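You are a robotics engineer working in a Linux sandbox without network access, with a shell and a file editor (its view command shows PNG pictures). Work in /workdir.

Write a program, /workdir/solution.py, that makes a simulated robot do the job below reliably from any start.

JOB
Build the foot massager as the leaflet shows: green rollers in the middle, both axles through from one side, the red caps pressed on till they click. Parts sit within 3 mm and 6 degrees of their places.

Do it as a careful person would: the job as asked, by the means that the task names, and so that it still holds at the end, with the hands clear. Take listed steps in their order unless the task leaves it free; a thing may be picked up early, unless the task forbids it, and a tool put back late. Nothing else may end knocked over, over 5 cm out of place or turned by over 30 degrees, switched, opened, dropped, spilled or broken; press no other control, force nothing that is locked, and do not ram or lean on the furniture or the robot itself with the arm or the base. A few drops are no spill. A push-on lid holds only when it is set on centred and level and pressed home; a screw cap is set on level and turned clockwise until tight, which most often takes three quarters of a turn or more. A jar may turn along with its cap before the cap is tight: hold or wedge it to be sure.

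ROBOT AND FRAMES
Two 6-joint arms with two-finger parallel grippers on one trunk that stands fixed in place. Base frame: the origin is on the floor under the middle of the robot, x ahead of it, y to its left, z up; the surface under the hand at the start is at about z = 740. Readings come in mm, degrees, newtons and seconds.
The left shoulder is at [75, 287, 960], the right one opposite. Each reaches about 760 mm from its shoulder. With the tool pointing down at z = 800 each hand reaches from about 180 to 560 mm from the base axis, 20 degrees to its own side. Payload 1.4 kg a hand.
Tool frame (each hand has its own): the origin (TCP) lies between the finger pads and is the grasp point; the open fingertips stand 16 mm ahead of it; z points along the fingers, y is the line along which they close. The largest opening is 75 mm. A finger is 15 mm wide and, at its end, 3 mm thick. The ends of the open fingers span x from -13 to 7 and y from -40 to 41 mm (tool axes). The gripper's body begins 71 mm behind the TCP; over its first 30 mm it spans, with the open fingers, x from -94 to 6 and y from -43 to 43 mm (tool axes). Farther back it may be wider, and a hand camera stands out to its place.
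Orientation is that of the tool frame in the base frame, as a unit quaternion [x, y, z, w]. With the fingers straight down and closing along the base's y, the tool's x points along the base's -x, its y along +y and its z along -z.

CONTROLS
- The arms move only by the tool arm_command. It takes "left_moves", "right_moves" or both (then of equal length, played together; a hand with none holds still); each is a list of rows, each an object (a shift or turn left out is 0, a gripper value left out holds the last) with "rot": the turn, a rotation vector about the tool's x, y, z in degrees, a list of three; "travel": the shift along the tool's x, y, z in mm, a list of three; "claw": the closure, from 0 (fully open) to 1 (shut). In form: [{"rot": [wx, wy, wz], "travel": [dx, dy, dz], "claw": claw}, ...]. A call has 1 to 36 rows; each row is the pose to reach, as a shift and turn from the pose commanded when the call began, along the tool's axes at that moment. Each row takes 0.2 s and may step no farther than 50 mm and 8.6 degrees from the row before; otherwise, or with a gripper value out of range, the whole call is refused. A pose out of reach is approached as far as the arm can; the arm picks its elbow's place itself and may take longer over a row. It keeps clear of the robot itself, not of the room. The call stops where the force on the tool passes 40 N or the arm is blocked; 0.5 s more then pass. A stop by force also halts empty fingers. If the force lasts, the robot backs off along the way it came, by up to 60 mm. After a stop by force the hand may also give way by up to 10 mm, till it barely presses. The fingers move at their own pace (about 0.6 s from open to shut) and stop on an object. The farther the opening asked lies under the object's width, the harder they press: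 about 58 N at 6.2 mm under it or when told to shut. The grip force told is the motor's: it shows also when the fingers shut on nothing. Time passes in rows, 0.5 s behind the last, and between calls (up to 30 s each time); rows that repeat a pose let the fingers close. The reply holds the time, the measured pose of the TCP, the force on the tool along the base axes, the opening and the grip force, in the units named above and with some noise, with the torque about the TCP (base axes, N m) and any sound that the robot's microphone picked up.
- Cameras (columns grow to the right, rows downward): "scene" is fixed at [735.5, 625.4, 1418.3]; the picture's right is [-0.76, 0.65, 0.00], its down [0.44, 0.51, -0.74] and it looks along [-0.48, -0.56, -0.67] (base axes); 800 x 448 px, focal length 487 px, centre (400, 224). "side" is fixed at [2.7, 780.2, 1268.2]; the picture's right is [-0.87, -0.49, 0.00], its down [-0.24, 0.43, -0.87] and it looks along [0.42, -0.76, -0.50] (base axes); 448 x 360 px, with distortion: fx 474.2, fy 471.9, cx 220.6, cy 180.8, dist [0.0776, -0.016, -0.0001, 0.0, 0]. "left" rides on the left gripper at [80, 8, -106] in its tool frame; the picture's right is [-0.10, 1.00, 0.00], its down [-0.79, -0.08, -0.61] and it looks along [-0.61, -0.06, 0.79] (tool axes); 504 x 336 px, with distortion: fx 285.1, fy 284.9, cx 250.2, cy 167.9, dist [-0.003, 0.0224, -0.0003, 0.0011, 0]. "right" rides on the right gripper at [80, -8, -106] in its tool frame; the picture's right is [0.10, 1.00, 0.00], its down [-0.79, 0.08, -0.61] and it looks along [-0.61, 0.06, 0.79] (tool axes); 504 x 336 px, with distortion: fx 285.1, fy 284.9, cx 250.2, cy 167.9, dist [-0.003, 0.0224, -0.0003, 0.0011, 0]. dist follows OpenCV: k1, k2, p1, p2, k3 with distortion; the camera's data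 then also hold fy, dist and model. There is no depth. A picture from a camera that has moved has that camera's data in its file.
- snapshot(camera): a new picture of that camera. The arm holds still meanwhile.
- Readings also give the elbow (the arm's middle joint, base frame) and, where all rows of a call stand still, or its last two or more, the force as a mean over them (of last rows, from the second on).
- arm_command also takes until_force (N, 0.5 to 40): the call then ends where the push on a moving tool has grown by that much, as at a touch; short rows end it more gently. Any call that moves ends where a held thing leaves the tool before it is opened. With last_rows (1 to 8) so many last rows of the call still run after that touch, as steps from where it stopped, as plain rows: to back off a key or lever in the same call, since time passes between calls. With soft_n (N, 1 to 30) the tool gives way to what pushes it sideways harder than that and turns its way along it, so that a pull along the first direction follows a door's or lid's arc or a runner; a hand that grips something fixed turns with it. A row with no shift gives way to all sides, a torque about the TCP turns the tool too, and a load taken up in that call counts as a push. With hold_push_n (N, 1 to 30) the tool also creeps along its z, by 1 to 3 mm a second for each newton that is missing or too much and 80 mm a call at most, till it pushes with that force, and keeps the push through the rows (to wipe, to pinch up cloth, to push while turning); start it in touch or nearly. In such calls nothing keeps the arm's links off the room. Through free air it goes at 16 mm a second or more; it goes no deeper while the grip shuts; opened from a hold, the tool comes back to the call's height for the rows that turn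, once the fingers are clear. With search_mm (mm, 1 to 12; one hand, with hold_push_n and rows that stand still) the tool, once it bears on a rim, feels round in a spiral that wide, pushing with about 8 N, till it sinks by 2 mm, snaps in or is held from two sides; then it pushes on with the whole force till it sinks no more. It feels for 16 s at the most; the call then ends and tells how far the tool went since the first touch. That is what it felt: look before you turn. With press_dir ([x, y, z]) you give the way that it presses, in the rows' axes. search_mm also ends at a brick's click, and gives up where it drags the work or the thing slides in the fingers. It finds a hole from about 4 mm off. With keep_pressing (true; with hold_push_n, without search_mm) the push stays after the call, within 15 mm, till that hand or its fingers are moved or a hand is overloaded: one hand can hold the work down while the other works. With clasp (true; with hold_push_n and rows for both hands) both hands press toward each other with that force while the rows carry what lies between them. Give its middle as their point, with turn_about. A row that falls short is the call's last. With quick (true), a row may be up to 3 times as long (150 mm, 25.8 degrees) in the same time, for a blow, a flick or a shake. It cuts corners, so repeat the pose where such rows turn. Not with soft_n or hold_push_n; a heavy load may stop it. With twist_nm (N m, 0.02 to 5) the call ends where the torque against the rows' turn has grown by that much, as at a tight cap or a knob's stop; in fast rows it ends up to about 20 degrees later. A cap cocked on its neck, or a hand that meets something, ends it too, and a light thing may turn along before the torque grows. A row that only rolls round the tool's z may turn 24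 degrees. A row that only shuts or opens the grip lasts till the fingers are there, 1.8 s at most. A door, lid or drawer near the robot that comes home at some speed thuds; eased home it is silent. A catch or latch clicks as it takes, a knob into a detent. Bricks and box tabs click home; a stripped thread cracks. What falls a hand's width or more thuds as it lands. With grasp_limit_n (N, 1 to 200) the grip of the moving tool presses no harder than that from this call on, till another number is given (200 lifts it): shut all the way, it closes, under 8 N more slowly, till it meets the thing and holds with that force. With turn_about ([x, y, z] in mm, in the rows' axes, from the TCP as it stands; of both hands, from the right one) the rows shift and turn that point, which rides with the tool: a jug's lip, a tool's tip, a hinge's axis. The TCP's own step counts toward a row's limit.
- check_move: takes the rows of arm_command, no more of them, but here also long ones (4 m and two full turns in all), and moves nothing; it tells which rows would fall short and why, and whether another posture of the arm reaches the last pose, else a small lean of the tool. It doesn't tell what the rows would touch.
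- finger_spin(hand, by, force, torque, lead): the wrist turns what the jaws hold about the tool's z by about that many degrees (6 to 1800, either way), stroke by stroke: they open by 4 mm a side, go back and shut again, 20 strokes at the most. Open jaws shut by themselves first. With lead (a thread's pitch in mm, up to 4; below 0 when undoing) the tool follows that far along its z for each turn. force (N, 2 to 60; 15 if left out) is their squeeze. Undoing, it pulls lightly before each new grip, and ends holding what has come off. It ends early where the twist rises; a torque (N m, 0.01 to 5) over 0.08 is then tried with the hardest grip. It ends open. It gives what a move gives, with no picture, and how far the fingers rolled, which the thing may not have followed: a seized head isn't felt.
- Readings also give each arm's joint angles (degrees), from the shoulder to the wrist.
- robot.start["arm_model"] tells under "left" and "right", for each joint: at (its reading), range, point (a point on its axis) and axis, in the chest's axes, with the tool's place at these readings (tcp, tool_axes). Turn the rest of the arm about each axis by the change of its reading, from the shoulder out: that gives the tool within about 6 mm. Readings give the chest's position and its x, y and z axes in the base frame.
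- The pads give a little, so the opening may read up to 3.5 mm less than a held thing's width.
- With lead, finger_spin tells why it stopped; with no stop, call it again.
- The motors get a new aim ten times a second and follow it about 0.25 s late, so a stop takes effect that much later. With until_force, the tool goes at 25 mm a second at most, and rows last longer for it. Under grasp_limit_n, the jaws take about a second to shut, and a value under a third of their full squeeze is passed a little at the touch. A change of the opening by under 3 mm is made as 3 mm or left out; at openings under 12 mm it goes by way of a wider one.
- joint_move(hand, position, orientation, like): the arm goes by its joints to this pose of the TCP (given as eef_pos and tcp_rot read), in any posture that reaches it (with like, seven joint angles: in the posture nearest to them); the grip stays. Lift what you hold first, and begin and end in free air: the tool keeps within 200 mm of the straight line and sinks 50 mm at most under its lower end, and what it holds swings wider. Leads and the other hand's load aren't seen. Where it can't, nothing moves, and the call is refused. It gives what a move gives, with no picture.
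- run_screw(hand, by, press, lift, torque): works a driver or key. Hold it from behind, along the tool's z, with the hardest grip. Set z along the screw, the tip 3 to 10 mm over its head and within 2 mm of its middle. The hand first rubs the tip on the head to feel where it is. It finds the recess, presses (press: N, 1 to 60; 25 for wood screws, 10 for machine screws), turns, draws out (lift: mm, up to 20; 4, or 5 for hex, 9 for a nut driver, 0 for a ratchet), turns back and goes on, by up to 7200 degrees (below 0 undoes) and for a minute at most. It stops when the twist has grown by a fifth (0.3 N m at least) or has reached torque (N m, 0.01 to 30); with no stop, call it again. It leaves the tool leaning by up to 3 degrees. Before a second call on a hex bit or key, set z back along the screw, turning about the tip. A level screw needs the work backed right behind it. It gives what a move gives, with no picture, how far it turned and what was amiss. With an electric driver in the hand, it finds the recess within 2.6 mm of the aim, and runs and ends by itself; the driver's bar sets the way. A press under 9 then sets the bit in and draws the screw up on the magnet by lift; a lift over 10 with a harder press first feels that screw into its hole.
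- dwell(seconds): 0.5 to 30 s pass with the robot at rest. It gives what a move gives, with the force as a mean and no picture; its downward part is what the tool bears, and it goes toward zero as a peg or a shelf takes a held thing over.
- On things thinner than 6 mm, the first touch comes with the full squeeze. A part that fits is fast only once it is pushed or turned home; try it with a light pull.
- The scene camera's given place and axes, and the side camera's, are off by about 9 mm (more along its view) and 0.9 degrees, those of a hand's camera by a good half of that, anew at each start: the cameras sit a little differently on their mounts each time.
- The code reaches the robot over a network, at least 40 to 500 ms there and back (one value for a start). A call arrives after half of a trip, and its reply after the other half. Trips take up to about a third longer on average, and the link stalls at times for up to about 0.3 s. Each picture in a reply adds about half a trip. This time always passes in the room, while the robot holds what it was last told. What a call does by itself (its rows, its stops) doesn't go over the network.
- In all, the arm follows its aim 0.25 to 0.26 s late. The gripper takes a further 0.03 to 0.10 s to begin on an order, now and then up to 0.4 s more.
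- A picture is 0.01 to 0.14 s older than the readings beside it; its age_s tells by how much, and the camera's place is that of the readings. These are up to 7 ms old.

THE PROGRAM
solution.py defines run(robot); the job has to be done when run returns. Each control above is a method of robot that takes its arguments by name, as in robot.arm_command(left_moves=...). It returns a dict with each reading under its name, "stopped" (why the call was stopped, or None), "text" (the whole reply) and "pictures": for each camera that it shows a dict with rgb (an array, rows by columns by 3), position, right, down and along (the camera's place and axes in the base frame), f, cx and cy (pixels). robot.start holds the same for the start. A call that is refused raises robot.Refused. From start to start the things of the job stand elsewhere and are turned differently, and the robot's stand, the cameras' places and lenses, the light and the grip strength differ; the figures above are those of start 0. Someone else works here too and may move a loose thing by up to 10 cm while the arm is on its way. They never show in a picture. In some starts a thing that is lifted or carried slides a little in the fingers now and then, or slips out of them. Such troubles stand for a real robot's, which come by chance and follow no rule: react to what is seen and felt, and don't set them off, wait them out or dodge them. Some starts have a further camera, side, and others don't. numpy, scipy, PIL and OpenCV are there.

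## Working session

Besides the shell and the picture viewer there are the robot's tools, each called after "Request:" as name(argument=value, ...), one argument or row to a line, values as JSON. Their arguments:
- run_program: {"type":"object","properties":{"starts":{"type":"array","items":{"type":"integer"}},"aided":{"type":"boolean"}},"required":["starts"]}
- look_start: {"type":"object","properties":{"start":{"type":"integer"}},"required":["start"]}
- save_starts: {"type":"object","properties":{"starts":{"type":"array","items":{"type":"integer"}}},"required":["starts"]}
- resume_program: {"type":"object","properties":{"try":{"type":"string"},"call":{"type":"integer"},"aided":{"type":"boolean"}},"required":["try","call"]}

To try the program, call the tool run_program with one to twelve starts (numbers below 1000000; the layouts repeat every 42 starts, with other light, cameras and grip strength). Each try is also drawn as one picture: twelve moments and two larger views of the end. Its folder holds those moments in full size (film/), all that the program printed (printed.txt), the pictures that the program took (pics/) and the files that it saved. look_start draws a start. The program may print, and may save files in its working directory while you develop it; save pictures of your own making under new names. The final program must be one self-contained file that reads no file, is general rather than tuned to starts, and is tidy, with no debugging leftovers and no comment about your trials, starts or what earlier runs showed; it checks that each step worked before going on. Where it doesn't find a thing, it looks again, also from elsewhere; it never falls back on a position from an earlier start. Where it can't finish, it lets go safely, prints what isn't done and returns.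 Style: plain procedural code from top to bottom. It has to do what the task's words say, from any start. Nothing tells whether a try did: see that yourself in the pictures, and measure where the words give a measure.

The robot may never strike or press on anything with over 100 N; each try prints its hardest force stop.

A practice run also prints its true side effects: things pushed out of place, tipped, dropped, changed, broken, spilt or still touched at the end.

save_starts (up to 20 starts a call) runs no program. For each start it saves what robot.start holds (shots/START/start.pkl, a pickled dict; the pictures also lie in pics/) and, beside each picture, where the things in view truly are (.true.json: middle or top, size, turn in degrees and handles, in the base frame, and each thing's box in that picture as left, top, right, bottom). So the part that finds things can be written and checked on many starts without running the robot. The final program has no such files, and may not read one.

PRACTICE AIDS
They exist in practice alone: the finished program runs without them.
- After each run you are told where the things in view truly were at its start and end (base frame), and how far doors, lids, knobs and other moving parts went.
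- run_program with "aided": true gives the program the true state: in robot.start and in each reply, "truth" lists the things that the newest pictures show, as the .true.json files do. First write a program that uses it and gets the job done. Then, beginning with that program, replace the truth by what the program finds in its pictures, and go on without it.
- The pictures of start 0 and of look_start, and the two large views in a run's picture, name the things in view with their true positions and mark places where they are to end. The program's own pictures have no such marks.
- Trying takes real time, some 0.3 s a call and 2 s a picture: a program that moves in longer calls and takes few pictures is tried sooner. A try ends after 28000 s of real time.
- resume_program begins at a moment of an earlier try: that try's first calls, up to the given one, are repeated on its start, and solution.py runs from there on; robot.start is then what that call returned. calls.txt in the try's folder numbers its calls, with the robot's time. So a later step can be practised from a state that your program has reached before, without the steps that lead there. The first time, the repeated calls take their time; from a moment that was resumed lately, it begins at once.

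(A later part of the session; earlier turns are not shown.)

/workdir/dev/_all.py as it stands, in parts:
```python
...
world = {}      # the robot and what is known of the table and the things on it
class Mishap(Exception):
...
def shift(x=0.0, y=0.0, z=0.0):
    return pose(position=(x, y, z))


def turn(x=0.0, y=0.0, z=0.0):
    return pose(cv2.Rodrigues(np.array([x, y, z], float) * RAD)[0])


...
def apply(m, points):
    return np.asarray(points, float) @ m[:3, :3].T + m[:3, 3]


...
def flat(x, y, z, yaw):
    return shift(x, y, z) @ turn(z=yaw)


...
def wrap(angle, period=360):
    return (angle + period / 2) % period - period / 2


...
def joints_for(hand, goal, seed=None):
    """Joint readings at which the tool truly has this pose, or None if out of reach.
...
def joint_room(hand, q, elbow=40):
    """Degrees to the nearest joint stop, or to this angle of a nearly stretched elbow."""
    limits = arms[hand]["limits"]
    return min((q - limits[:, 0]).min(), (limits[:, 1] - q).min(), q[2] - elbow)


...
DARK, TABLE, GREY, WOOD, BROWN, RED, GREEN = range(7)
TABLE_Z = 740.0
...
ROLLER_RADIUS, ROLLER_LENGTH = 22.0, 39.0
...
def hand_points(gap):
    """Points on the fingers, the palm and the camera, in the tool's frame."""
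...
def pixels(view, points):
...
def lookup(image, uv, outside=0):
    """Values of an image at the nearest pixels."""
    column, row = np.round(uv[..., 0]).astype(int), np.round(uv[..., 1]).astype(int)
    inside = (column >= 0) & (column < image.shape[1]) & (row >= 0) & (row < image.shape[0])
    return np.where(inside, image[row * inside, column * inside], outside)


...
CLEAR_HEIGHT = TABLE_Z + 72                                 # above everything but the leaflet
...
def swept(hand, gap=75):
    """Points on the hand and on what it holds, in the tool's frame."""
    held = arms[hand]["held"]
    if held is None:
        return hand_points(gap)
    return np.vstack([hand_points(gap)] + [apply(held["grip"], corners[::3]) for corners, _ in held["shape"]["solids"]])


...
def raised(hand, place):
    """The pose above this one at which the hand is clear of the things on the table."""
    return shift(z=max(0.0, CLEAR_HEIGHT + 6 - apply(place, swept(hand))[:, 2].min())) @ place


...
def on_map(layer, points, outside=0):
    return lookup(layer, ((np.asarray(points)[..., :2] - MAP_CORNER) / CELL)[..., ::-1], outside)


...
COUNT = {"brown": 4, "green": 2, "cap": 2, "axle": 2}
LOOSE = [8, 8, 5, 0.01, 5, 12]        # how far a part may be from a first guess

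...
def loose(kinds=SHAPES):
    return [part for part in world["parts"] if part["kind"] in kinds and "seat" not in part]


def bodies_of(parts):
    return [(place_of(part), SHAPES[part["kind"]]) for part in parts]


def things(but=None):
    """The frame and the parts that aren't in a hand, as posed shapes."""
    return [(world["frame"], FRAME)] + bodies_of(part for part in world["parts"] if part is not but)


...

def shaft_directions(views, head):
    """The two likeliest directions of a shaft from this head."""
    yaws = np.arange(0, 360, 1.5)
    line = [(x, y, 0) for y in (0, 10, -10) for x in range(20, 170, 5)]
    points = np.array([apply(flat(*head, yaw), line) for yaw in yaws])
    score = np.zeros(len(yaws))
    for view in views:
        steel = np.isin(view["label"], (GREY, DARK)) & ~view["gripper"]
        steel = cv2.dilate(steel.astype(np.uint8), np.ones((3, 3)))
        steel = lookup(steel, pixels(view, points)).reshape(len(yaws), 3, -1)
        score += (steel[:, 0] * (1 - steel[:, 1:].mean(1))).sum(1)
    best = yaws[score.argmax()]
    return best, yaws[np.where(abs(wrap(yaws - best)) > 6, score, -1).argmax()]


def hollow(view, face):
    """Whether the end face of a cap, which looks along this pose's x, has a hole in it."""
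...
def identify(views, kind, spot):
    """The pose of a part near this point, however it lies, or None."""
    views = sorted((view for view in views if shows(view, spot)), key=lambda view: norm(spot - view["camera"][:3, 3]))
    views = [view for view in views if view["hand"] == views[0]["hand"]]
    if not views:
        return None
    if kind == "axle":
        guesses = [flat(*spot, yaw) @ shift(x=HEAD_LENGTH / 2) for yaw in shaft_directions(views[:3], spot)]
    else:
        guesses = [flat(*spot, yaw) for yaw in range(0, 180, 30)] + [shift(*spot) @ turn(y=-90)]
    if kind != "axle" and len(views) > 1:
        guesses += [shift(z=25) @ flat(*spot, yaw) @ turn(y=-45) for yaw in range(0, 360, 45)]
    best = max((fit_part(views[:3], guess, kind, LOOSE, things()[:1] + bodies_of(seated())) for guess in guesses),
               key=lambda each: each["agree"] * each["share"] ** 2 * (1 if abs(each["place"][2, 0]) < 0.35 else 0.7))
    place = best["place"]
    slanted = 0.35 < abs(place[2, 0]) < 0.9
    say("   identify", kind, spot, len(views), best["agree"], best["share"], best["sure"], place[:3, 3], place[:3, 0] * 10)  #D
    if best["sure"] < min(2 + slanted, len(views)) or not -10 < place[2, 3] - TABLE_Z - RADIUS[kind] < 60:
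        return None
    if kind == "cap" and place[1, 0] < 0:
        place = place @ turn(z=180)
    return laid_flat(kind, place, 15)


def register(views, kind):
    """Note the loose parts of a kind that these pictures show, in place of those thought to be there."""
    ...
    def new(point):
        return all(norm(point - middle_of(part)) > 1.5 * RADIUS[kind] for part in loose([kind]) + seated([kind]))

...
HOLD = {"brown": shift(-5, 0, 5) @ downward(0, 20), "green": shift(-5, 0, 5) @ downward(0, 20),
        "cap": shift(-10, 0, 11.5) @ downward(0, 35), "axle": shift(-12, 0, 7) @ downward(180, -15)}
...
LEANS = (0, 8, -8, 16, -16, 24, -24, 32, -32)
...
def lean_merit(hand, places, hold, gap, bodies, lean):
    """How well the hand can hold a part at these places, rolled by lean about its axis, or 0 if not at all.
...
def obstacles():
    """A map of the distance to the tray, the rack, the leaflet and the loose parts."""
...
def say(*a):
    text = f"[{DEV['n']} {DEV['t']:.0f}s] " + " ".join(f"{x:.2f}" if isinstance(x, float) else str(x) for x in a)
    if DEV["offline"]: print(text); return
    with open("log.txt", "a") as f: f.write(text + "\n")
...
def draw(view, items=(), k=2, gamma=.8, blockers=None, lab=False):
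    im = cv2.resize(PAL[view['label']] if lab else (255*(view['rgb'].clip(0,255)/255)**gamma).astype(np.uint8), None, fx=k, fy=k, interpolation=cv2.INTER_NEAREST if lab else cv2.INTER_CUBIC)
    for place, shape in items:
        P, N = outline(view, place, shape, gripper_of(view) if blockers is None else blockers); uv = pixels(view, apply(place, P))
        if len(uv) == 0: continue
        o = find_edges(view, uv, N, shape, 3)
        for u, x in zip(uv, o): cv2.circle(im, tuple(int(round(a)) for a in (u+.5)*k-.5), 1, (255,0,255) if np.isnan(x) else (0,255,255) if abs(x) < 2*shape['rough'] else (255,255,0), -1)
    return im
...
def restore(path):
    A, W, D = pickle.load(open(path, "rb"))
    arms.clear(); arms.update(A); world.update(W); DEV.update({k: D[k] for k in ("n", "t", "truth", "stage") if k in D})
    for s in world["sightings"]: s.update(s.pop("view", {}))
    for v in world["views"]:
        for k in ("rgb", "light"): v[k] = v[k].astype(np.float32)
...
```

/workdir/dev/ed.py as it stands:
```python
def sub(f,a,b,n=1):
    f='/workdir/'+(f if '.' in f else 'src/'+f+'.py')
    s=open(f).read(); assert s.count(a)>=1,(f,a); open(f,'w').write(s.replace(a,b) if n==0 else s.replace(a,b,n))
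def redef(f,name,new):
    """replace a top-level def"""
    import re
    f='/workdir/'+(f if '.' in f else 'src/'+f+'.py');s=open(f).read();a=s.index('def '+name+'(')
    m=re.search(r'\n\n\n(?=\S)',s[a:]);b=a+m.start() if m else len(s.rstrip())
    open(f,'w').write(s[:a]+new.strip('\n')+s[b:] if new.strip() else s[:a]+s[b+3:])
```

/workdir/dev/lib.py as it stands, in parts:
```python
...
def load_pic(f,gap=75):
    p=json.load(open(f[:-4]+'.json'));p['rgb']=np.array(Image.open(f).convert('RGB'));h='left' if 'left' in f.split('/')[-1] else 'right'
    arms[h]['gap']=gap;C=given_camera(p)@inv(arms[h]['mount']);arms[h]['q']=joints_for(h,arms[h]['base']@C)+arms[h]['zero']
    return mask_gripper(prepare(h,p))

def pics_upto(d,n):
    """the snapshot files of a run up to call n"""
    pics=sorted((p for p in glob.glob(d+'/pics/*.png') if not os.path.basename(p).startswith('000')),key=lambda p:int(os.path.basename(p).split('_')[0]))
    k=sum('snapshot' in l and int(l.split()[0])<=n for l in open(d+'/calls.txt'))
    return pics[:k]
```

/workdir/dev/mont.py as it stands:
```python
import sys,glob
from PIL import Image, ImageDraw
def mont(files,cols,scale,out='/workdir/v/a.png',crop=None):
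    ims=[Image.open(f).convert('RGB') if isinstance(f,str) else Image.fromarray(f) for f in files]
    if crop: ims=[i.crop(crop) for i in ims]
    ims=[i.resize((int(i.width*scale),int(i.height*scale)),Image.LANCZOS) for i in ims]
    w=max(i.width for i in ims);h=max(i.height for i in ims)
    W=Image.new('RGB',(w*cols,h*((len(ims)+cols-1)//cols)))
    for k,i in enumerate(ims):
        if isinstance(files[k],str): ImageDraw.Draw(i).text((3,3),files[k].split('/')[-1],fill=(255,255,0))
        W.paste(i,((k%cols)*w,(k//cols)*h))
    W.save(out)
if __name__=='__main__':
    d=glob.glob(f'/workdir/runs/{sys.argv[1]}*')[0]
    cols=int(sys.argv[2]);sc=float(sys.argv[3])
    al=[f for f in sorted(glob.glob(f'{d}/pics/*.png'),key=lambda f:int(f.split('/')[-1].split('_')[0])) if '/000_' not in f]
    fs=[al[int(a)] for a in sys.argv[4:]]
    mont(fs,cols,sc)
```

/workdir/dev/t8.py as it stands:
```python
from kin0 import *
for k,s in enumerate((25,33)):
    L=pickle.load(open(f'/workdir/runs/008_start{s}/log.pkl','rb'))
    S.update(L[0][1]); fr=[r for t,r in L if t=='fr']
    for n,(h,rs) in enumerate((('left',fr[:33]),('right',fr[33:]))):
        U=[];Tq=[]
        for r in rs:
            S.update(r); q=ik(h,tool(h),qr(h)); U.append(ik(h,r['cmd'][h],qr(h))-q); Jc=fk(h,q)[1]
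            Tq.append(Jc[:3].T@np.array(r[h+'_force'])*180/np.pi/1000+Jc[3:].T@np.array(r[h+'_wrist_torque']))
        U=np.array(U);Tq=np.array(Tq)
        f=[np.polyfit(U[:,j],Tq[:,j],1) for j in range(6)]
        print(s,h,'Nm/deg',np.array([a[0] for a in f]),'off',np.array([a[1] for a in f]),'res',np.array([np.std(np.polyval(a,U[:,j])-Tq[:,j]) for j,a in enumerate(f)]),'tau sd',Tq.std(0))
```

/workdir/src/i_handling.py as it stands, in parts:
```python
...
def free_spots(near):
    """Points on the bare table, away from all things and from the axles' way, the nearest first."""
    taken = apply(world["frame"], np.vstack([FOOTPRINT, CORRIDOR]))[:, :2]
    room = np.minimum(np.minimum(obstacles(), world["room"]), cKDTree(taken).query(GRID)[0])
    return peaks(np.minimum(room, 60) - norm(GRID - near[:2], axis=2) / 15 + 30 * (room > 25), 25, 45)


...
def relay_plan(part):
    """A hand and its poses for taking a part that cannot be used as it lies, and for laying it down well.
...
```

```bash
cd /workdir && ./lg 047_start10 | awk -F'[[ ]' '$2>=485 && $2<=554' | cut -c1-200 | head -70; grep -n identify runs/047_start10/log.txt | awk -F'[[ ]' '$2>=500' | head -20; python3 - <<'E'
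from PIL import Image
import glob
d='/workdir/runs/047_start10/'
fs=sorted(glob.glob(d+'o520_look*'))+sorted(glob.glob(d+'o539_look*'))
ims=[Image.open(f) for f in fs]
W=Image.new('RGB',(2016,1344))
for k,i in enumerate(ims): W.paste(i,((k%2)*1008,(k//2)*672))
W.save('/tmp/a.png')
E
```

```text
[487 850s] shut left 20.90
[487 850s] grasped -0.00 [ 0.4 -0.2 -0.8 -0.  -0.2 -0.2]
[490 856s]    look right 0 0 0 1
[492 860s] frame seen right 107 0.88 [ 0.1 -0.8 -0.5  0.   0.1 -0.2]
[492 860s] held seen 0 1 52 0.83 1 [ 1.9  1.1  0.5 -0.  -0.   0.6]
[497 872s]    settle left [3.8 1.3]
[500 876s]    look left 0 0 15 1
[503 887s]    look left 0 12 0 1
[505 891s]    look left 0 0 -15 1
[507 896s] MISHAP TEST axle 
[510 903s]    look right 0 12 0 1
[512 907s] frame seen right 98 0.84 [ 0.2  0.1 -0.3  0.1 -0.4 -0.1]
[512 907s]    look right 0 0 0 1
[514 910s] frame seen right 144 0.99 [ 0.6 -0.4  0.3  0.  -0.3 -0. ]
[514 910s]    seated brown [-35.5  33. ] 28 0.72 [ 0.2  0.1 -0.   0.   0.   0.2] 
[514 910s]    seated brown [40.5 33. ] 31 0.91 [-1.5 -0.7 -0.  -0.  -0.  -1. ] 
[514 910s]    seated green [ 3.4 33. ] 47 1.00 [-0.2  0.3 -0.1 -0.   0.   0.1] 
[514 910s]    seated brown [-41.4 -33. ] 58 0.94 [ 2.4 -0.8  0.   0.   0.1 -0.2] 
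[514 910s]    seated brown [ 40.4 -33. ] 44 0.96 [-1.4  0.4 -0.  -0.  -0.   0.2] 
[514 910s]    seated green [  1.3 -33. ] 98 0.99 [ 0.3  0.3 -0.   0.   0.1  0. ] 
[516 915s]    look left 0 0 0 1
[520 926s] close look axle 64 0.38 0 [16.9 26.3 -0.4  0.  -0.   0. ]
[520 926s]    look left 0 0 0 1
[522 929s]    look left 0 0 0 1
[524 933s]    look left 0 0 0 1
[526 937s] MISHAP the axle part isn't where it was 
[529 945s]    look right 0 0 15 1
[531 949s] frame seen right 157 0.97 [-0.8 -0.2 -0.  -0.2  0.   0. ]
[531 949s]    look right 0 0 0 1
[533 952s] frame seen right 125 0.98 [ 1.6  0.6 -0.5 -0.2 -0.1  0.1]
[533 952s]    seated brown [-35.9  33. ] 33 0.87 [ 0.4 -0.1 -0.  -0.   0.   0. ] 
[533 952s]    seated brown [42.9 33. ] 37 0.97 [-3.9 -0.4 -0.  -0.  -0.   0.6] 
[533 952s]    seated green [ 3.3 33. ] 53 1.00 [ 0.2  0.1 -0.1 -0.  -0.  -0.1] 
[533 952s]    seated brown [-42.8 -33. ] 60 0.94 [ 3.8  0.6  0.   0.   0.2 -1.9] 
[533 952s]    seated brown [ 42.5 -33. ] 62 0.98 [-3.5  0.6  0.  -0.   0.   0.3] 
[533 952s]    seated green [  1.5 -33. ] 133 1.00 [-0.2  0.3  0.   0.   0.1 -0.2] 
[535 958s]    look left 0 0 0 1
[539 967s] close look axle 74 0.40 0 [ 13.  -29.5  -0.9  -0.   -0.    0. ]
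[539 967s]    look left 0 0 0 1
[542 979s]    look left 0 0 0 1
[544 983s]    look left 0 0 0 1
[546 987s] MISHAP the axle part isn't where it was 
[549 994s]    look right 0 12 0 1
[551 997s] frame seen right 100 0.89 [-0.   0.  -0.2  0.  -0.1 -0.1]
[551 997s]    look right 0 0 0 1
[553 1000s] frame seen right 109 0.98 [ 0.2 -0.2 -0.  -0.1 -0.1  0.1]
[553 1000s]    seated brown [-35.9  33. ] 29 0.76 [-0.   0.2 -0.   0.   0.   0.4] 
[553 1000s]    seated brown [37. 33.] 31 0.97 [ 2.  -0.6 -0.   0.  -0.  -0.9] 
[553 1000s]    seated green [ 3.6 33. ] 55 1.00 [-0.3  0.3 -0.1 -0.   0.   0. ] 
[553 1000s]    seated brown [-44.5 -33. ] 57 0.97 [ 5.5 -0.5 -0.  -0.  -0.   0.1] 
[553 1000s]    seated brown [ 36.9 -33. ] 40 0.95 [ 2.1  0.5 -0.   0.  -0.  -0.7] 
[553 1000s]    seated green [  1.2 -33. ] 93 1.00 [ 0.3  0.3 -0.1  0.   0.1 -0.6] 
[554 1003s] relay axle left [559.1 270.8 757.1] [-0. -0. -1.] [380.   96.  760.6] [-0. -0. -1.]
[554 1003s] MISHAP there is no free way for the left hand 
455:[507 896s]    identify axle [556. 272. 758.] 3 290 0.99 3 [559.  260.8 748.7] [ -0.1 -10.   -0.4]
456:[507 896s]    identify axle [296. 176. 758.] 1 37 0.67 1 [296.8 185.9 757.9] [ 0.1 10.   0. ]
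457:[507 896s]    identify axle [296. 136. 758.] 1 44 0.72 1 [296.8 148.  757.3] [ 0.1 10.   0.1]
458:[507 896s]    identify axle [300. 156. 758.] 1 42 0.70 1 [297.1 165.6 758.4] [ 0.1 10.   0. ]
459:[507 896s]    identify axle [296. 112. 758.] 1 51 0.76 1 [297.2 121.2 758.6] [ 0.  10.  -0.1]
460:[507 896s]    identify axle [296.  16. 758.] 1 42 0.50 0 [296.5  31.1 757.2] [-0.1 10.  -0.5]
461:[507 896s]    identify axle [296. 240. 758.] 1 50 0.58 1 [297.4 232.6 758.7] [  0.3 -10.    0.7]
462:[507 896s]    identify axle [296.  60. 758.] 1 45 0.58 1 [296.6  78.4 756.8] [-0.1 10.  -0.4]
463:[507 896s]    identify axle [296. 220. 758.] 1 47 0.53 0 [297.5 210.2 758.6] [  0.2 -10.    0.6]
464:[507 896s]    identify axle [296.  40. 758.] 1 45 0.58 1 [296.2  52.8 756.2] [ 0.1 10.   0.2]
483:[526 937s]    identify axle [ 428. -180.  758.] 1 29 0.40 0 [ 438.  -180.3  758. ] [10.  -0.3  0. ]
```

View /tmp/a.png

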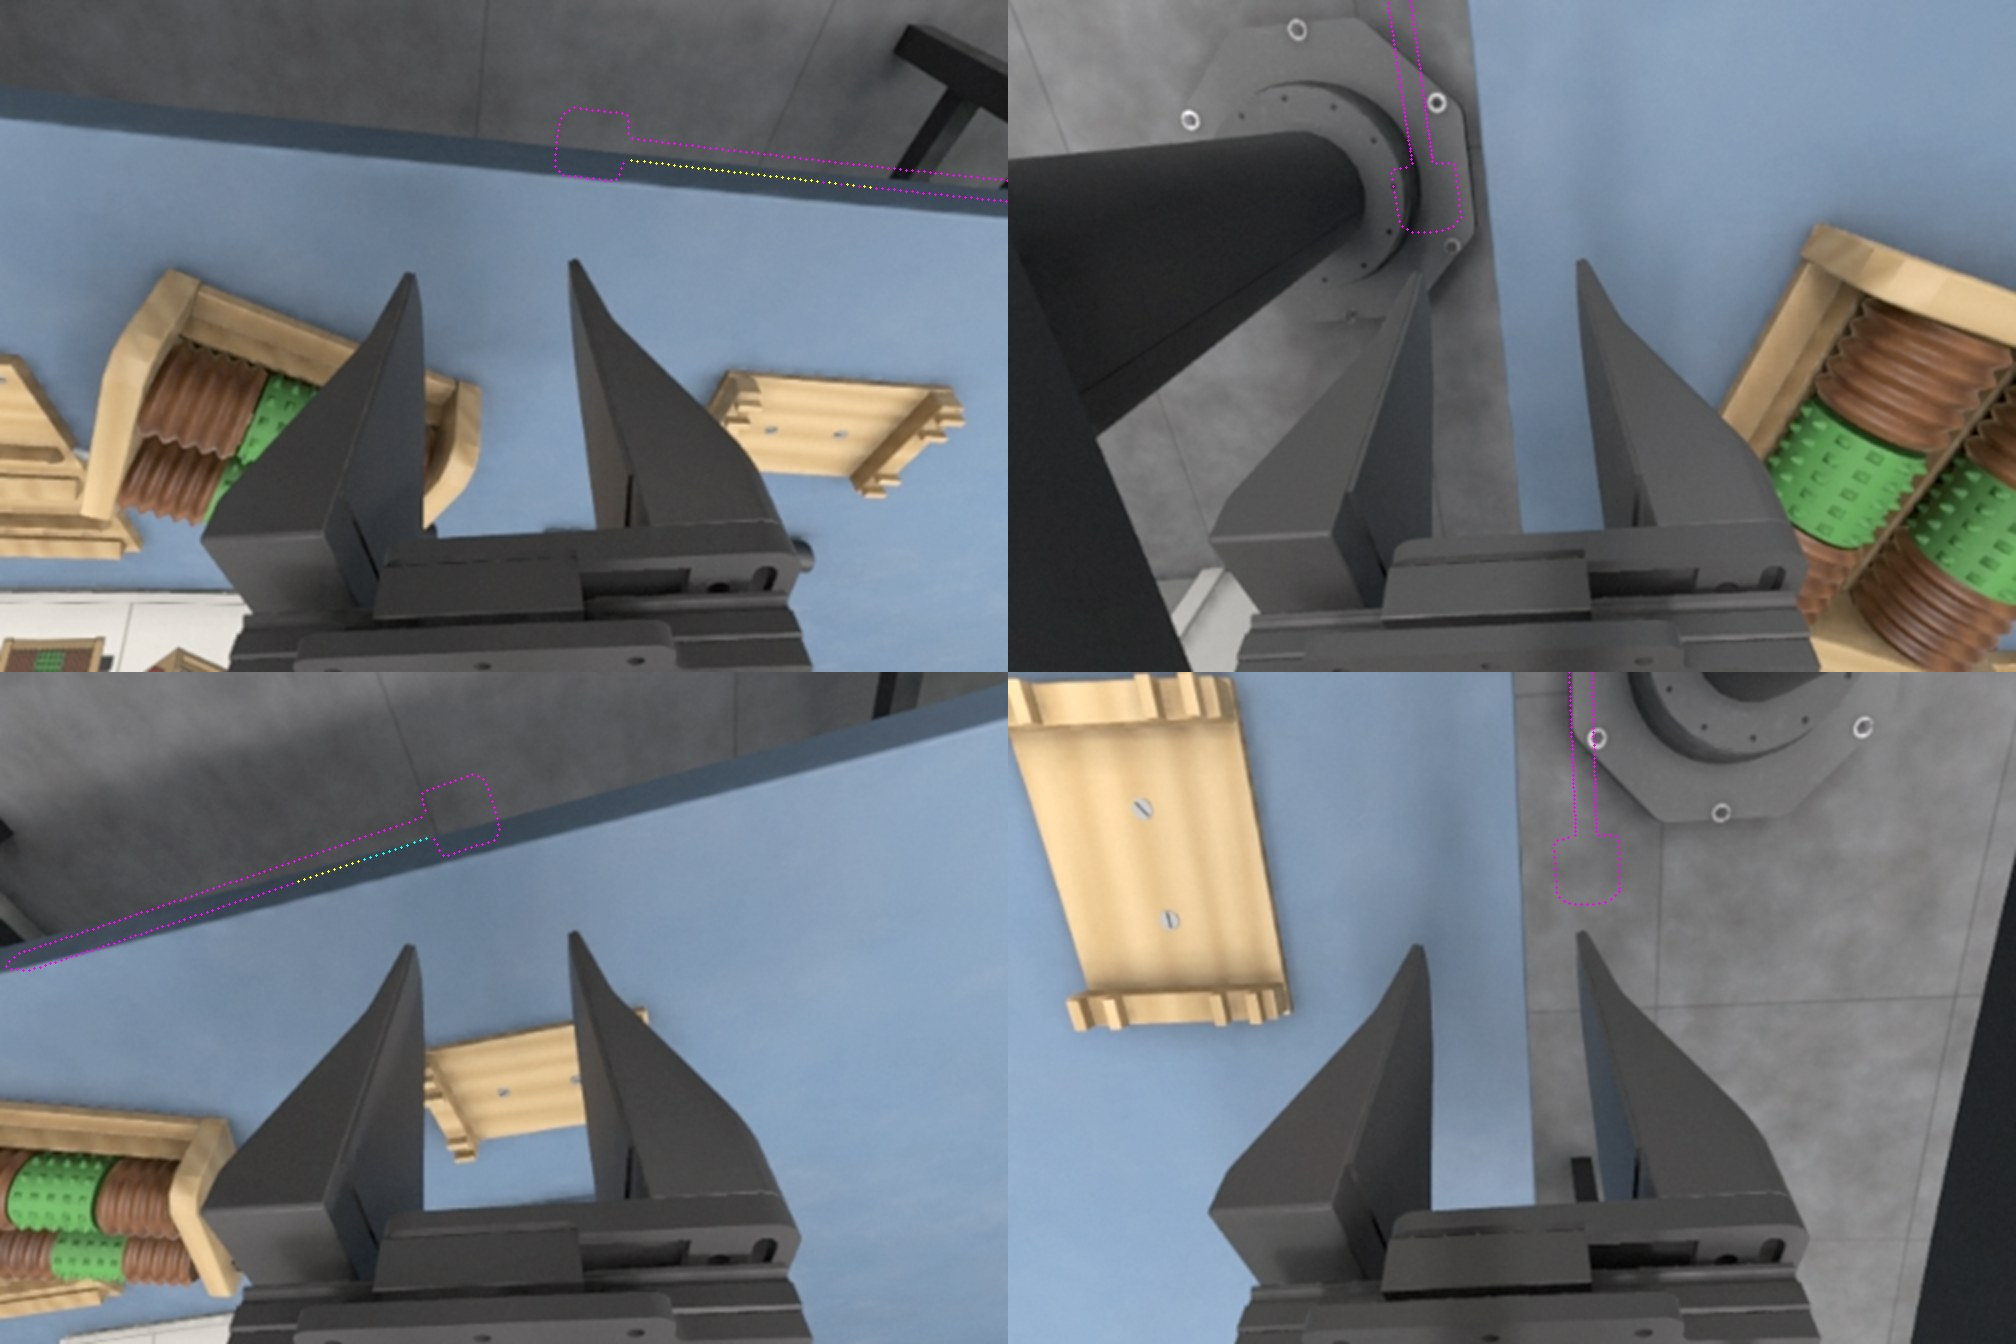

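```bash
cd /workdir && cat > /tmp/v4.py <<'E'
import sys;sys.path.insert(0,'/workdir/dev')
from lib import *
restore('/workdir/runs/047_start10/state_mishap554.pkl');world['failures']=0
for p in loose(['axle']): print(p['place'][:3,3],p['place'][:3,0])
part=[p for p in loose(['axle']) if p['place'][0,3]>500][0]
hand='left'
for lean in LEANS:
    place=part['place']
    t=place@turn(x=lean)@HOLD['axle']
    above = shift(z=max(0, CLEAR_HEIGHT + 6 + ROLLER_RADIUS - place[2, 3])) @ t
    q=joints_for(hand,t);pts=apply(t,hand_points(40))
    def rm(p):
        h=p[:,2:]-TABLE_Z;return on_map(world['leaflet'],p-h*[.4,0,0],99).min()
    q2=joints_for(hand,raised(hand,above))
    print(lean,q is not None and round(joint_room(hand,q),1),'low',pts[:,2].min().round(1),'leaf',rm(pts).round(),'above',q2 is not None and round(joint_room(hand,q2),1),rm(apply(raised(hand,above),hand_points(40))).round(), lean_merit(hand,[place],HOLD['axle'],40,things(part),lean))
h,take,put=relay_plan(part)
g=shift(z=60)@take;over=raised(hand,g);print(over[:3,3],joints_for(hand,g),joints_for(hand,over),rm(apply(over,swept(hand))))
room=np.minimum(obstacles(), world["room"])
print(free_spots((380,100)));print(free_spots((520,200)))
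im=np.dstack([np.clip(room*4,0,255),np.clip(world['leaflet']*4,0,255)*0,np.clip(world['room']*4,0,255)]).astype(np.uint8)
Image.fromarray(im[::-1,::-1]).resize((1300,760),0).save('/tmp/a.png')
E
python3 /tmp/v4.py
```

```text
[558.99 260.78 748.73] [-0.01 -1.   -0.04]
0 11.5 low 739.9 leaf 166.0 above False 196.0 0
8 29.4 low 736.8 leaf 182.0 above 22.8 213.0 0
-8 False low 736.8 leaf 154.0 above False 182.0 0
16 37.5 low 734.0 leaf 196.0 above 37.6 217.0 0
-16 False low 734.0 leaf 139.0 above False 166.0 0
24 37.8 low 731.4 leaf 196.0 above 37.9 219.0 0
-24 False low 731.4 leaf 125.0 above False 154.0 0
32 37.9 low 729.2 leaf 198.0 above 38.0 222.0 0
-32 False low 729.2 leaf 115.0 above False 142.0 0
[559.12 270.77 834.  ] [  7.82  63.3   45.41  71.15  88.56 -84.31] None 146.05404418657398
[array([380.,  96.]), array([344.,  68.]), array([344., 124.]), array([340.,  20.]), array([336., 172.]), array([336., 220.]), array([340., 320.]), array([596.,  -4.]), array([368., 360.]), array([592., -52.]), array([336., 268.]), array([ 344., -168.])]
[array([624., 228.]), array([636., 272.]), array([528., 340.]), array([660., 200.]), array([620., 316.]), array([576., 344.]), array([672., 244.]), array([492., 368.]), array([388.,  92.]), array([692., 168.]), array([668., 304.]), array([704., 212.])]
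```

View /tmp/a.png

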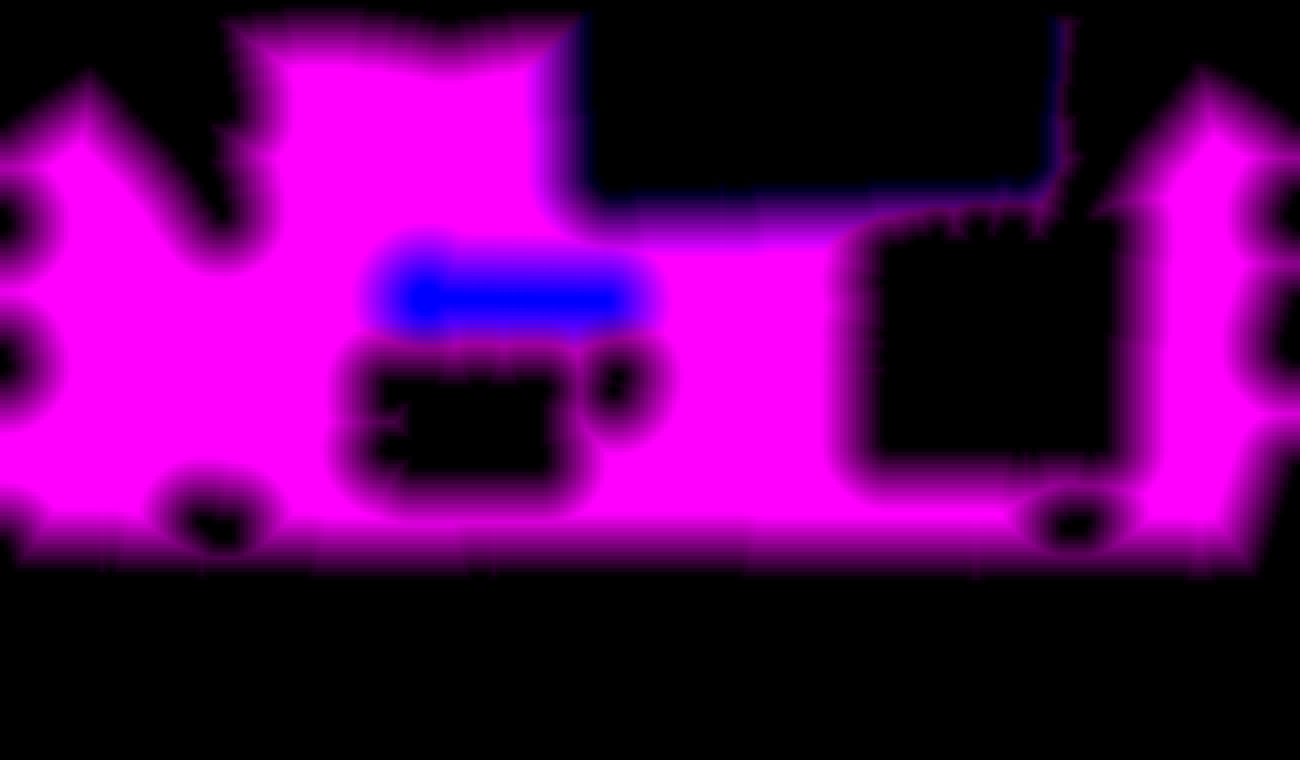

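```bash
cd /workdir && cat /tmp/t8.py; python3 - <<'E'
import sys;sys.path.insert(0,'dev')
from ed import *
redef('g_parts','shaft_directions','''
def shaft_directions(views, head):
    """The two likeliest directions of a shaft from this head, if a grey streak is seen there at all."""
    yaws = np.arange(0, 360, 1.5)
    line = [(x, y, 0) for y in (0, 10, -10) for x in range(20, 170, 5)]
    points = np.array([apply(flat(*head, yaw), line) for yaw in yaws])
    score = np.zeros(len(yaws))
    for view in views:
        steel = np.isin(view["label"], (GREY, DARK)) & ~view["gripper"]
        steel = cv2.dilate(steel.astype(np.uint8), np.ones((3, 3)))
        steel = lookup(steel, pixels(view, points)).reshape(len(yaws), 3, -1)
        score += (steel[:, 0] * (1 - steel[:, 1:].max(1))).sum(1)
    best = yaws[score.argmax()]
    say("   shaft", head, len(views), score.max())  #D
    return [best, yaws[np.where(abs(wrap(yaws - best)) > 6, score, -1).argmax()]] if score.max() > SHAFT_MIN else []
''')
sub('g_parts','''LOOSE = [''','''SHAFT_MIN = 0
LOOSE = [''')
sub('g_parts','''    if kind != "axle" and len(views) > 1:
''','''    if not guesses:
        return None
    if kind != "axle" and len(views) > 1:
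''')
E
cat > /tmp/v5.py <<'E'
import sys;sys.path.insert(0,'/workdir/dev')
from lib import *
restore('/workdir/runs/047_start10/state_mishap507.pkl');world['failures']=0
d='/workdir/runs/047_start10'
ps=pics_upto(d,507)[-3:];print(ps)
V=[load_pic(p) for p in ps]
world['parts']=[p for p in world['parts'] if p['kind']!='axle' or 'seat' in p]
register(V,'axle')
Image.fromarray(np.vstack([np.hstack([draw(v,bodies_of(loose(['axle'])),k=1) for v in V]),np.hstack([draw(v,[],k=1,lab=True) for v in V])])).save('/tmp/a.png')
E
python3 /tmp/v5.py
```

```text
import sys; sys.path.insert(0,'/workdir/dev')
from lib import *
import lib
lib.say=lambda *a:None
seen=set()
for f in sorted(glob.glob('/workdir/runs/0[34][0-9]*/state_studied.pkl'))[::-1]:
    s=f.split('/')[-2].split('start')[1]
    if s in seen: continue
    seen.add(s)
    world.clear(); restore(f); world['failures']=0
    old=world['parts']; world['parts']=[]; t=time.time()
    try:
        for k in SHAPES: register(world['views'],k)
    except KeyError as e: print(s,'old',e); continue
    new=world['parts']
    diff=[]
    for p in new:
        o=min((q for q in old if q['kind']==p['kind']),key=lambda q:norm(middle_of(q)-middle_of(p)),default=p)
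        d=norm(middle_of(o)-middle_of(p))
        if d>1.5 or abs(p['place'][:3,0]@o['place'][:3,0])<0.99: diff.append((p['kind'],round(d,1),p['place'][:3,0],o['place'][:3,0]))
    print(s,len(old),len(new),round(time.time()-t,1),diff)
['/workdir/runs/047_start10/pics/554_left.png', '/workdir/runs/047_start10/pics/556_left.png', '/workdir/runs/047_start10/pics/559_left.png']
[507 896s]    shaft [556. 268. 758.] 3 83.00
[507 896s]    identify axle [556. 268. 758.] 3 291 0.99 3 [557.18 259.88 752.2 ] [-0.13 -9.99 -0.43]
[507 896s]    shaft [296.  96. 758.] 1 30.00
[507 896s]    identify axle [296.  96. 758.] 1 53 0.74 1 [296.17 111.06 758.87] [-0.06  9.99 -0.42]
[507 896s]    shaft [296.  56. 758.] 1 30.00
[507 896s]    identify axle [296.  56. 758.] 1 46 0.59 1 [295.28  74.3  756.67] [-0.06  9.99 -0.34]
[507 896s]    shaft [296.  16. 758.] 1 30.00
[507 896s]    identify axle [296.  16. 758.] 1 44 0.52 0 [295.1   31.16 757.66] [-0.11  9.98 -0.54]
[507 896s]    shaft [296. 244. 758.] 1 30.00
[507 896s]    identify axle [296. 244. 758.] 1 49 0.58 1 [297.11 231.74 758.95] [ 0.16 -9.98  0.62]
[507 896s]    shaft [296.  36. 758.] 1 30.00
[507 896s]    identify axle [296.  36. 758.] 1 45 0.58 1 [294.7   49.66 756.11] [0.18 9.99 0.26]
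[507 896s]    shaft [296. 176. 758.] 1 30.00
[507 896s]    identify axle [296. 176. 758.] 1 37 0.67 1 [296.36 184.07 758.3 ] [ 0.13 10.   -0.  ]
[507 896s]    shaft [296. 196. 758.] 1 30.00
[507 896s]    identify axle [296. 196. 758.] 1 31 0.63 1 [296.14 202.87 758.56] [ 0.22 10.   -0.03]
[507 896s]    shaft [296. 224. 758.] 1 30.00
[507 896s]    identify axle [296. 224. 758.] 1 47 0.54 0 [297.08 213.86 758.8 ] [ 0.16 -9.98  0.66]
[507 896s]    shaft [296. 156. 758.] 1 30.00
[507 896s]    identify axle [296. 156. 758.] 1 42 0.71 1 [296.24 165.75 757.99] [ 0.12 10.    0.03]
[507 896s]    shaft [296. 136. 758.] 1 30.00
[507 896s]    identify axle [296. 136. 758.] 1 44 0.73 1 [295.92 148.71 757.26] [ 0.11 10.    0.05]
```

View /tmp/a.png

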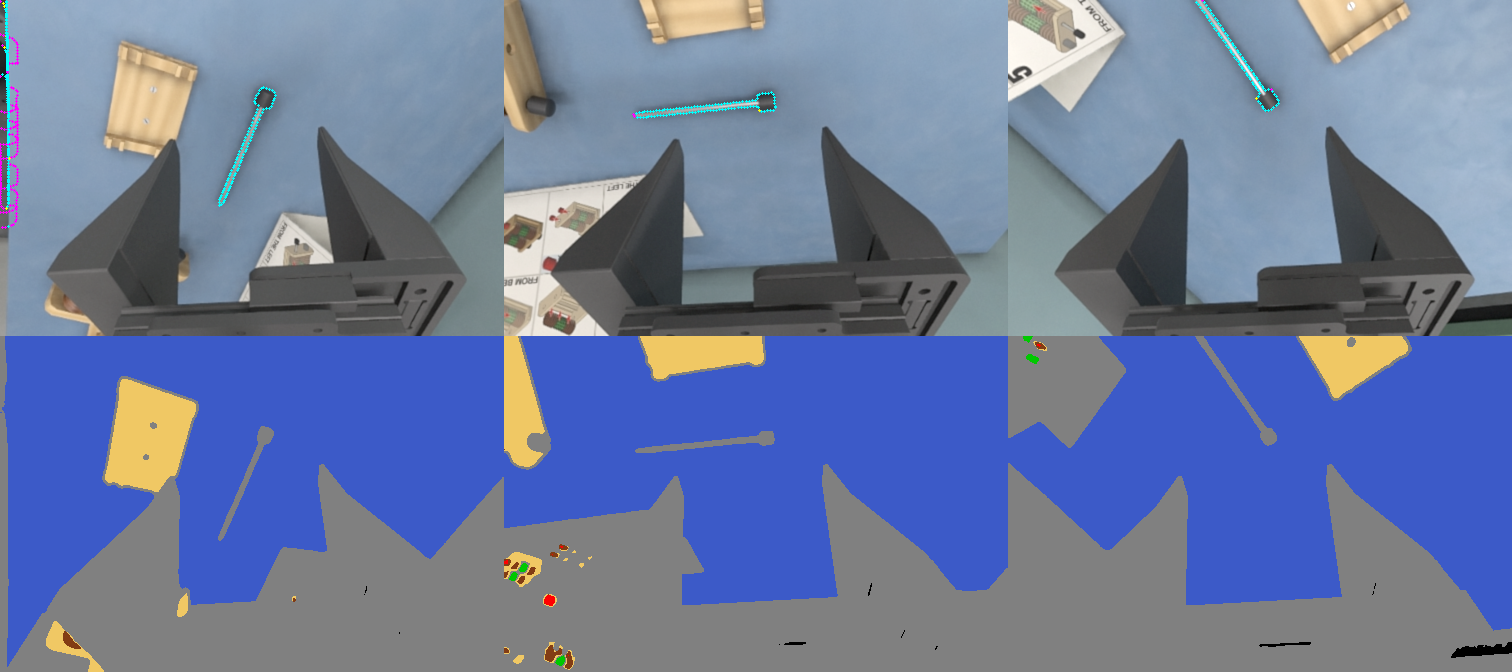

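```bash
cd /workdir && python3 - <<'E'
import sys;sys.path.insert(0,'dev')
from ed import *
redef('g_parts','shaft_directions','''
def shaft_directions(views, head):
    """The two likeliest directions of a shaft from this head, if a grey streak is seen there at all."""
    yaws = np.arange(0, 360, 1.5)
    line = [(x, y, 0) for y in (0, 10, -10) for x in range(20, 170, 5)]
    points = np.array([apply(flat(*head, yaw), line) for yaw in yaws])
    score = np.zeros(len(yaws))
    for view in views:
        grey = cv2.dilate(np.isin(view["label"], (GREY, DARK)).astype(np.uint8), np.ones((3, 3)))
        grey = lookup(grey, pixels(view, points), 1).reshape(len(yaws), 3, -1)
        score += (grey[:, 0] * (1 - grey[:, 1:].max(1))).sum(1)
    best = yaws[score.argmax()]
    say("   shaft", head, len(views), score.max())  #D
    return [best, yaws[np.where(abs(wrap(yaws - best)) > 6, score, -1).argmax()]] if score.max() > SHAFT_MIN else []
''')
E
python3 /tmp/v5.py | grep shaft; cat > /tmp/v6.py <<'E'
import sys; sys.path.insert(0,'/workdir/dev')
from lib import *
import lib
log=[]
lib.say=lambda *a:log.append(a)
seen=set()
for f in sorted(glob.glob('/workdir/runs/0[34][0-9]*/state_studied.pkl'))[::-1]:
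    s=f.split('/')[-2].split('start')[1]
    if s in seen: continue
    seen.add(s)
    world.clear(); restore(f); world['failures']=0
    old=loose(['axle']); world['parts']=[p for p in world['parts'] if p['kind']!='axle']; log.clear()
    try: register(world['views'],'axle')
    except KeyError as e: print(s,'old',e); continue
    new=loose(['axle'])
    diff=[round(min(norm(apply(q['place'],(168,0,0))-apply(p['place'],(168,0,0))) for q in old),1) for p in new] if old else '-'
    out=[]
    for a in log:
        if a[0]=='   shaft': out.append(f"{a[2]}v:{a[3]:.0f}")
        elif a[0]=='   identify': out[-1]+=f"({a[5]:.2f},{a[6]})"
    print(s,len(old),len(new),[float(d) for d in diff] if old else '',' '.join(out))
E
python3 /tmp/v6.py
```

```text
[507 896s]    shaft [556. 268. 758.] 3 81.00
[507 896s]    shaft [296.  96. 758.] 1 4.00
[507 896s]    shaft [296.  56. 758.] 1 2.00
[507 896s]    shaft [292.  76. 758.] 1 2.00
[507 896s]    shaft [296.  16. 758.] 1 1.00
[507 896s]    shaft [296. 244. 758.] 1 4.00
[507 896s]    shaft [296.  36. 758.] 1 1.00
[507 896s]    shaft [296. 176. 758.] 1 9.00
[507 896s]    shaft [296. 196. 758.] 1 5.00
[507 896s]    shaft [296. 224. 758.] 1 5.00
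[507 896s]    shaft [296. 156. 758.] 1 11.00
[507 896s]    shaft [296. 136. 758.] 1 7.00
94 2 2 [0.0, 0.2] 3v:43(0.93,3) 3v:57(0.97,3)
5 2 2 [0.0, 0.0] 1v:26(0.97,1) 2v:38(0.90,2)
35 2 2 [0.0, 0.1] 3v:48(0.95,3) 3v:65(0.97,3)
23 2 2 [0.0, 0.0] 3v:39(0.95,3) 3v:61(0.96,3)
17 3 3 [0.0, 0.0, 0.6] 3v:62(0.98,3) 1v:28(0.97,1) 2v:20(0.67,2) 1v:22(0.78,1) 1v:15(0.79,1)
10 2 2 [0.0, 0.0] 3v:46(0.95,3) 3v:59(0.95,3)
92 2 2 [0.0, 0.0] 3v:72(0.96,3) 3v:49(0.96,3)
90 2 2 [0.0, 0.0] 2v:52(0.96,2) 3v:50(0.96,3)
136 2 2 [0.2, 1.8] 3v:57(0.94,3) 3v:37(0.93,3) 1v:13(0.36,0) 1v:18(0.26,0)
60 2 2 [0.0, 0.0] 2v:47(0.96,2) 3v:40(0.96,3)
56 2 2 [0.0, 0.0] 3v:41(0.94,3) 3v:59(0.96,3) 3v:8(0.08,0)
49 2 2 [0.0, 0.0] 3v:72(0.98,3) 3v:38(0.84,3)
45 2 2 [0.0, 0.0] 3v:60(0.98,3) 3v:33(0.84,3)
44 2 2 [0.0, 0.0] 2v:43(0.94,2) 2v:54(0.96,2)
43 2 2 [0.0, 0.1] 3v:40(0.94,3) 2v:7(0.88,2)
42 3 2 [0.1, 0.0] 3v:61(0.96,3) 3v:24(0.92,3) 1v:8(0.14,0) 1v:2(0.06,0)
41 2 2 [0.0, 0.4] 3v:49(0.94,3) 3v:64(0.97,3)
40 3 3 [0.0, 0.0, 2.0] 3v:53(0.95,3) 1v:28(0.98,1) 2v:4(0.10,0) 1v:15(0.71,1)
39 2 2 [0.0, 0.0] 2v:54(0.97,2) 3v:44(0.95,3)
38 2 2 [0.0, 0.0] 2v:45(0.97,2) 1v:10(0.44,0) 3v:46(0.87,3)
26 2 2 [0.1, 0.0] 1v:24(0.94,1) 1v:25(0.98,1)
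36 3 2 [0.0, 0.0] 1v:27(0.96,1) 3v:54(0.97,3)
34 2 2 [0.1, 3.2] 2v:56(0.97,2) 2v:35(0.93,2)
32 2 2 [0.0, 0.0] 1v:23(0.98,1) 1v:25(0.97,1)
31 0 2  1v:28(0.97,1) 2v:34(0.83,2)
29 2 2 [0.0, 0.0] 1v:28(0.97,1) 1v:22(0.74,1)
22 2 2 [0.0, 0.0] 1v:26(0.97,1) 1v:23(0.96,1)
19 2 2 [0.0, 0.0] 2v:54(0.95,2) 3v:35(0.96,3)
16 2 2 [0.1, 0.0] 3v:44(0.95,3) 3v:66(0.97,3)
37 2 2 [0.0, 0.0] 2v:29(0.97,2) 1v:28(0.98,1)
24 2 2 [0.0, 0.0] 1v:6(0.18,0) 1v:0 1v:23(0.95,1) 1v:28(0.97,1)
13 2 2 [0.0, 0.0] 3v:57(0.92,3) 3v:60(0.98,3) 1v:4(0.06,0)
12 2 2 [0.0, 0.0] 3v:60(0.92,3) 3v:57(0.97,3)
9 2 2 [0.0, 0.0] 2v:41(0.96,2) 1v:21(0.97,1)
8 2 2 [0.0, 0.1] 3v:37(0.95,3) 3v:64(0.96,3) 1v:19(0.41,0) 1v:16(0.28,0) 1v:27(0.41,0)
6 2 2 [0.0, 0.3] 3v:42(0.95,3) 2v:49(0.96,2)
4 2 2 [0.0, 0.0] 3v:32(0.80,3) 3v:71(0.96,3)
15 2 2 [0.1, 0.0] 3v:46(0.94,3) 1v:22(0.95,1)
28 2 2 [0.8, 0.2] 2v:53(0.96,2) 3v:29(0.95,3)
21 2 2 [0.3, 0.0] 3v:31(0.95,3) 2v:51(0.97,2)
11 2 2 [0.0, 0.0] 3v:52(0.96,3) 3v:65(0.96,3)
```

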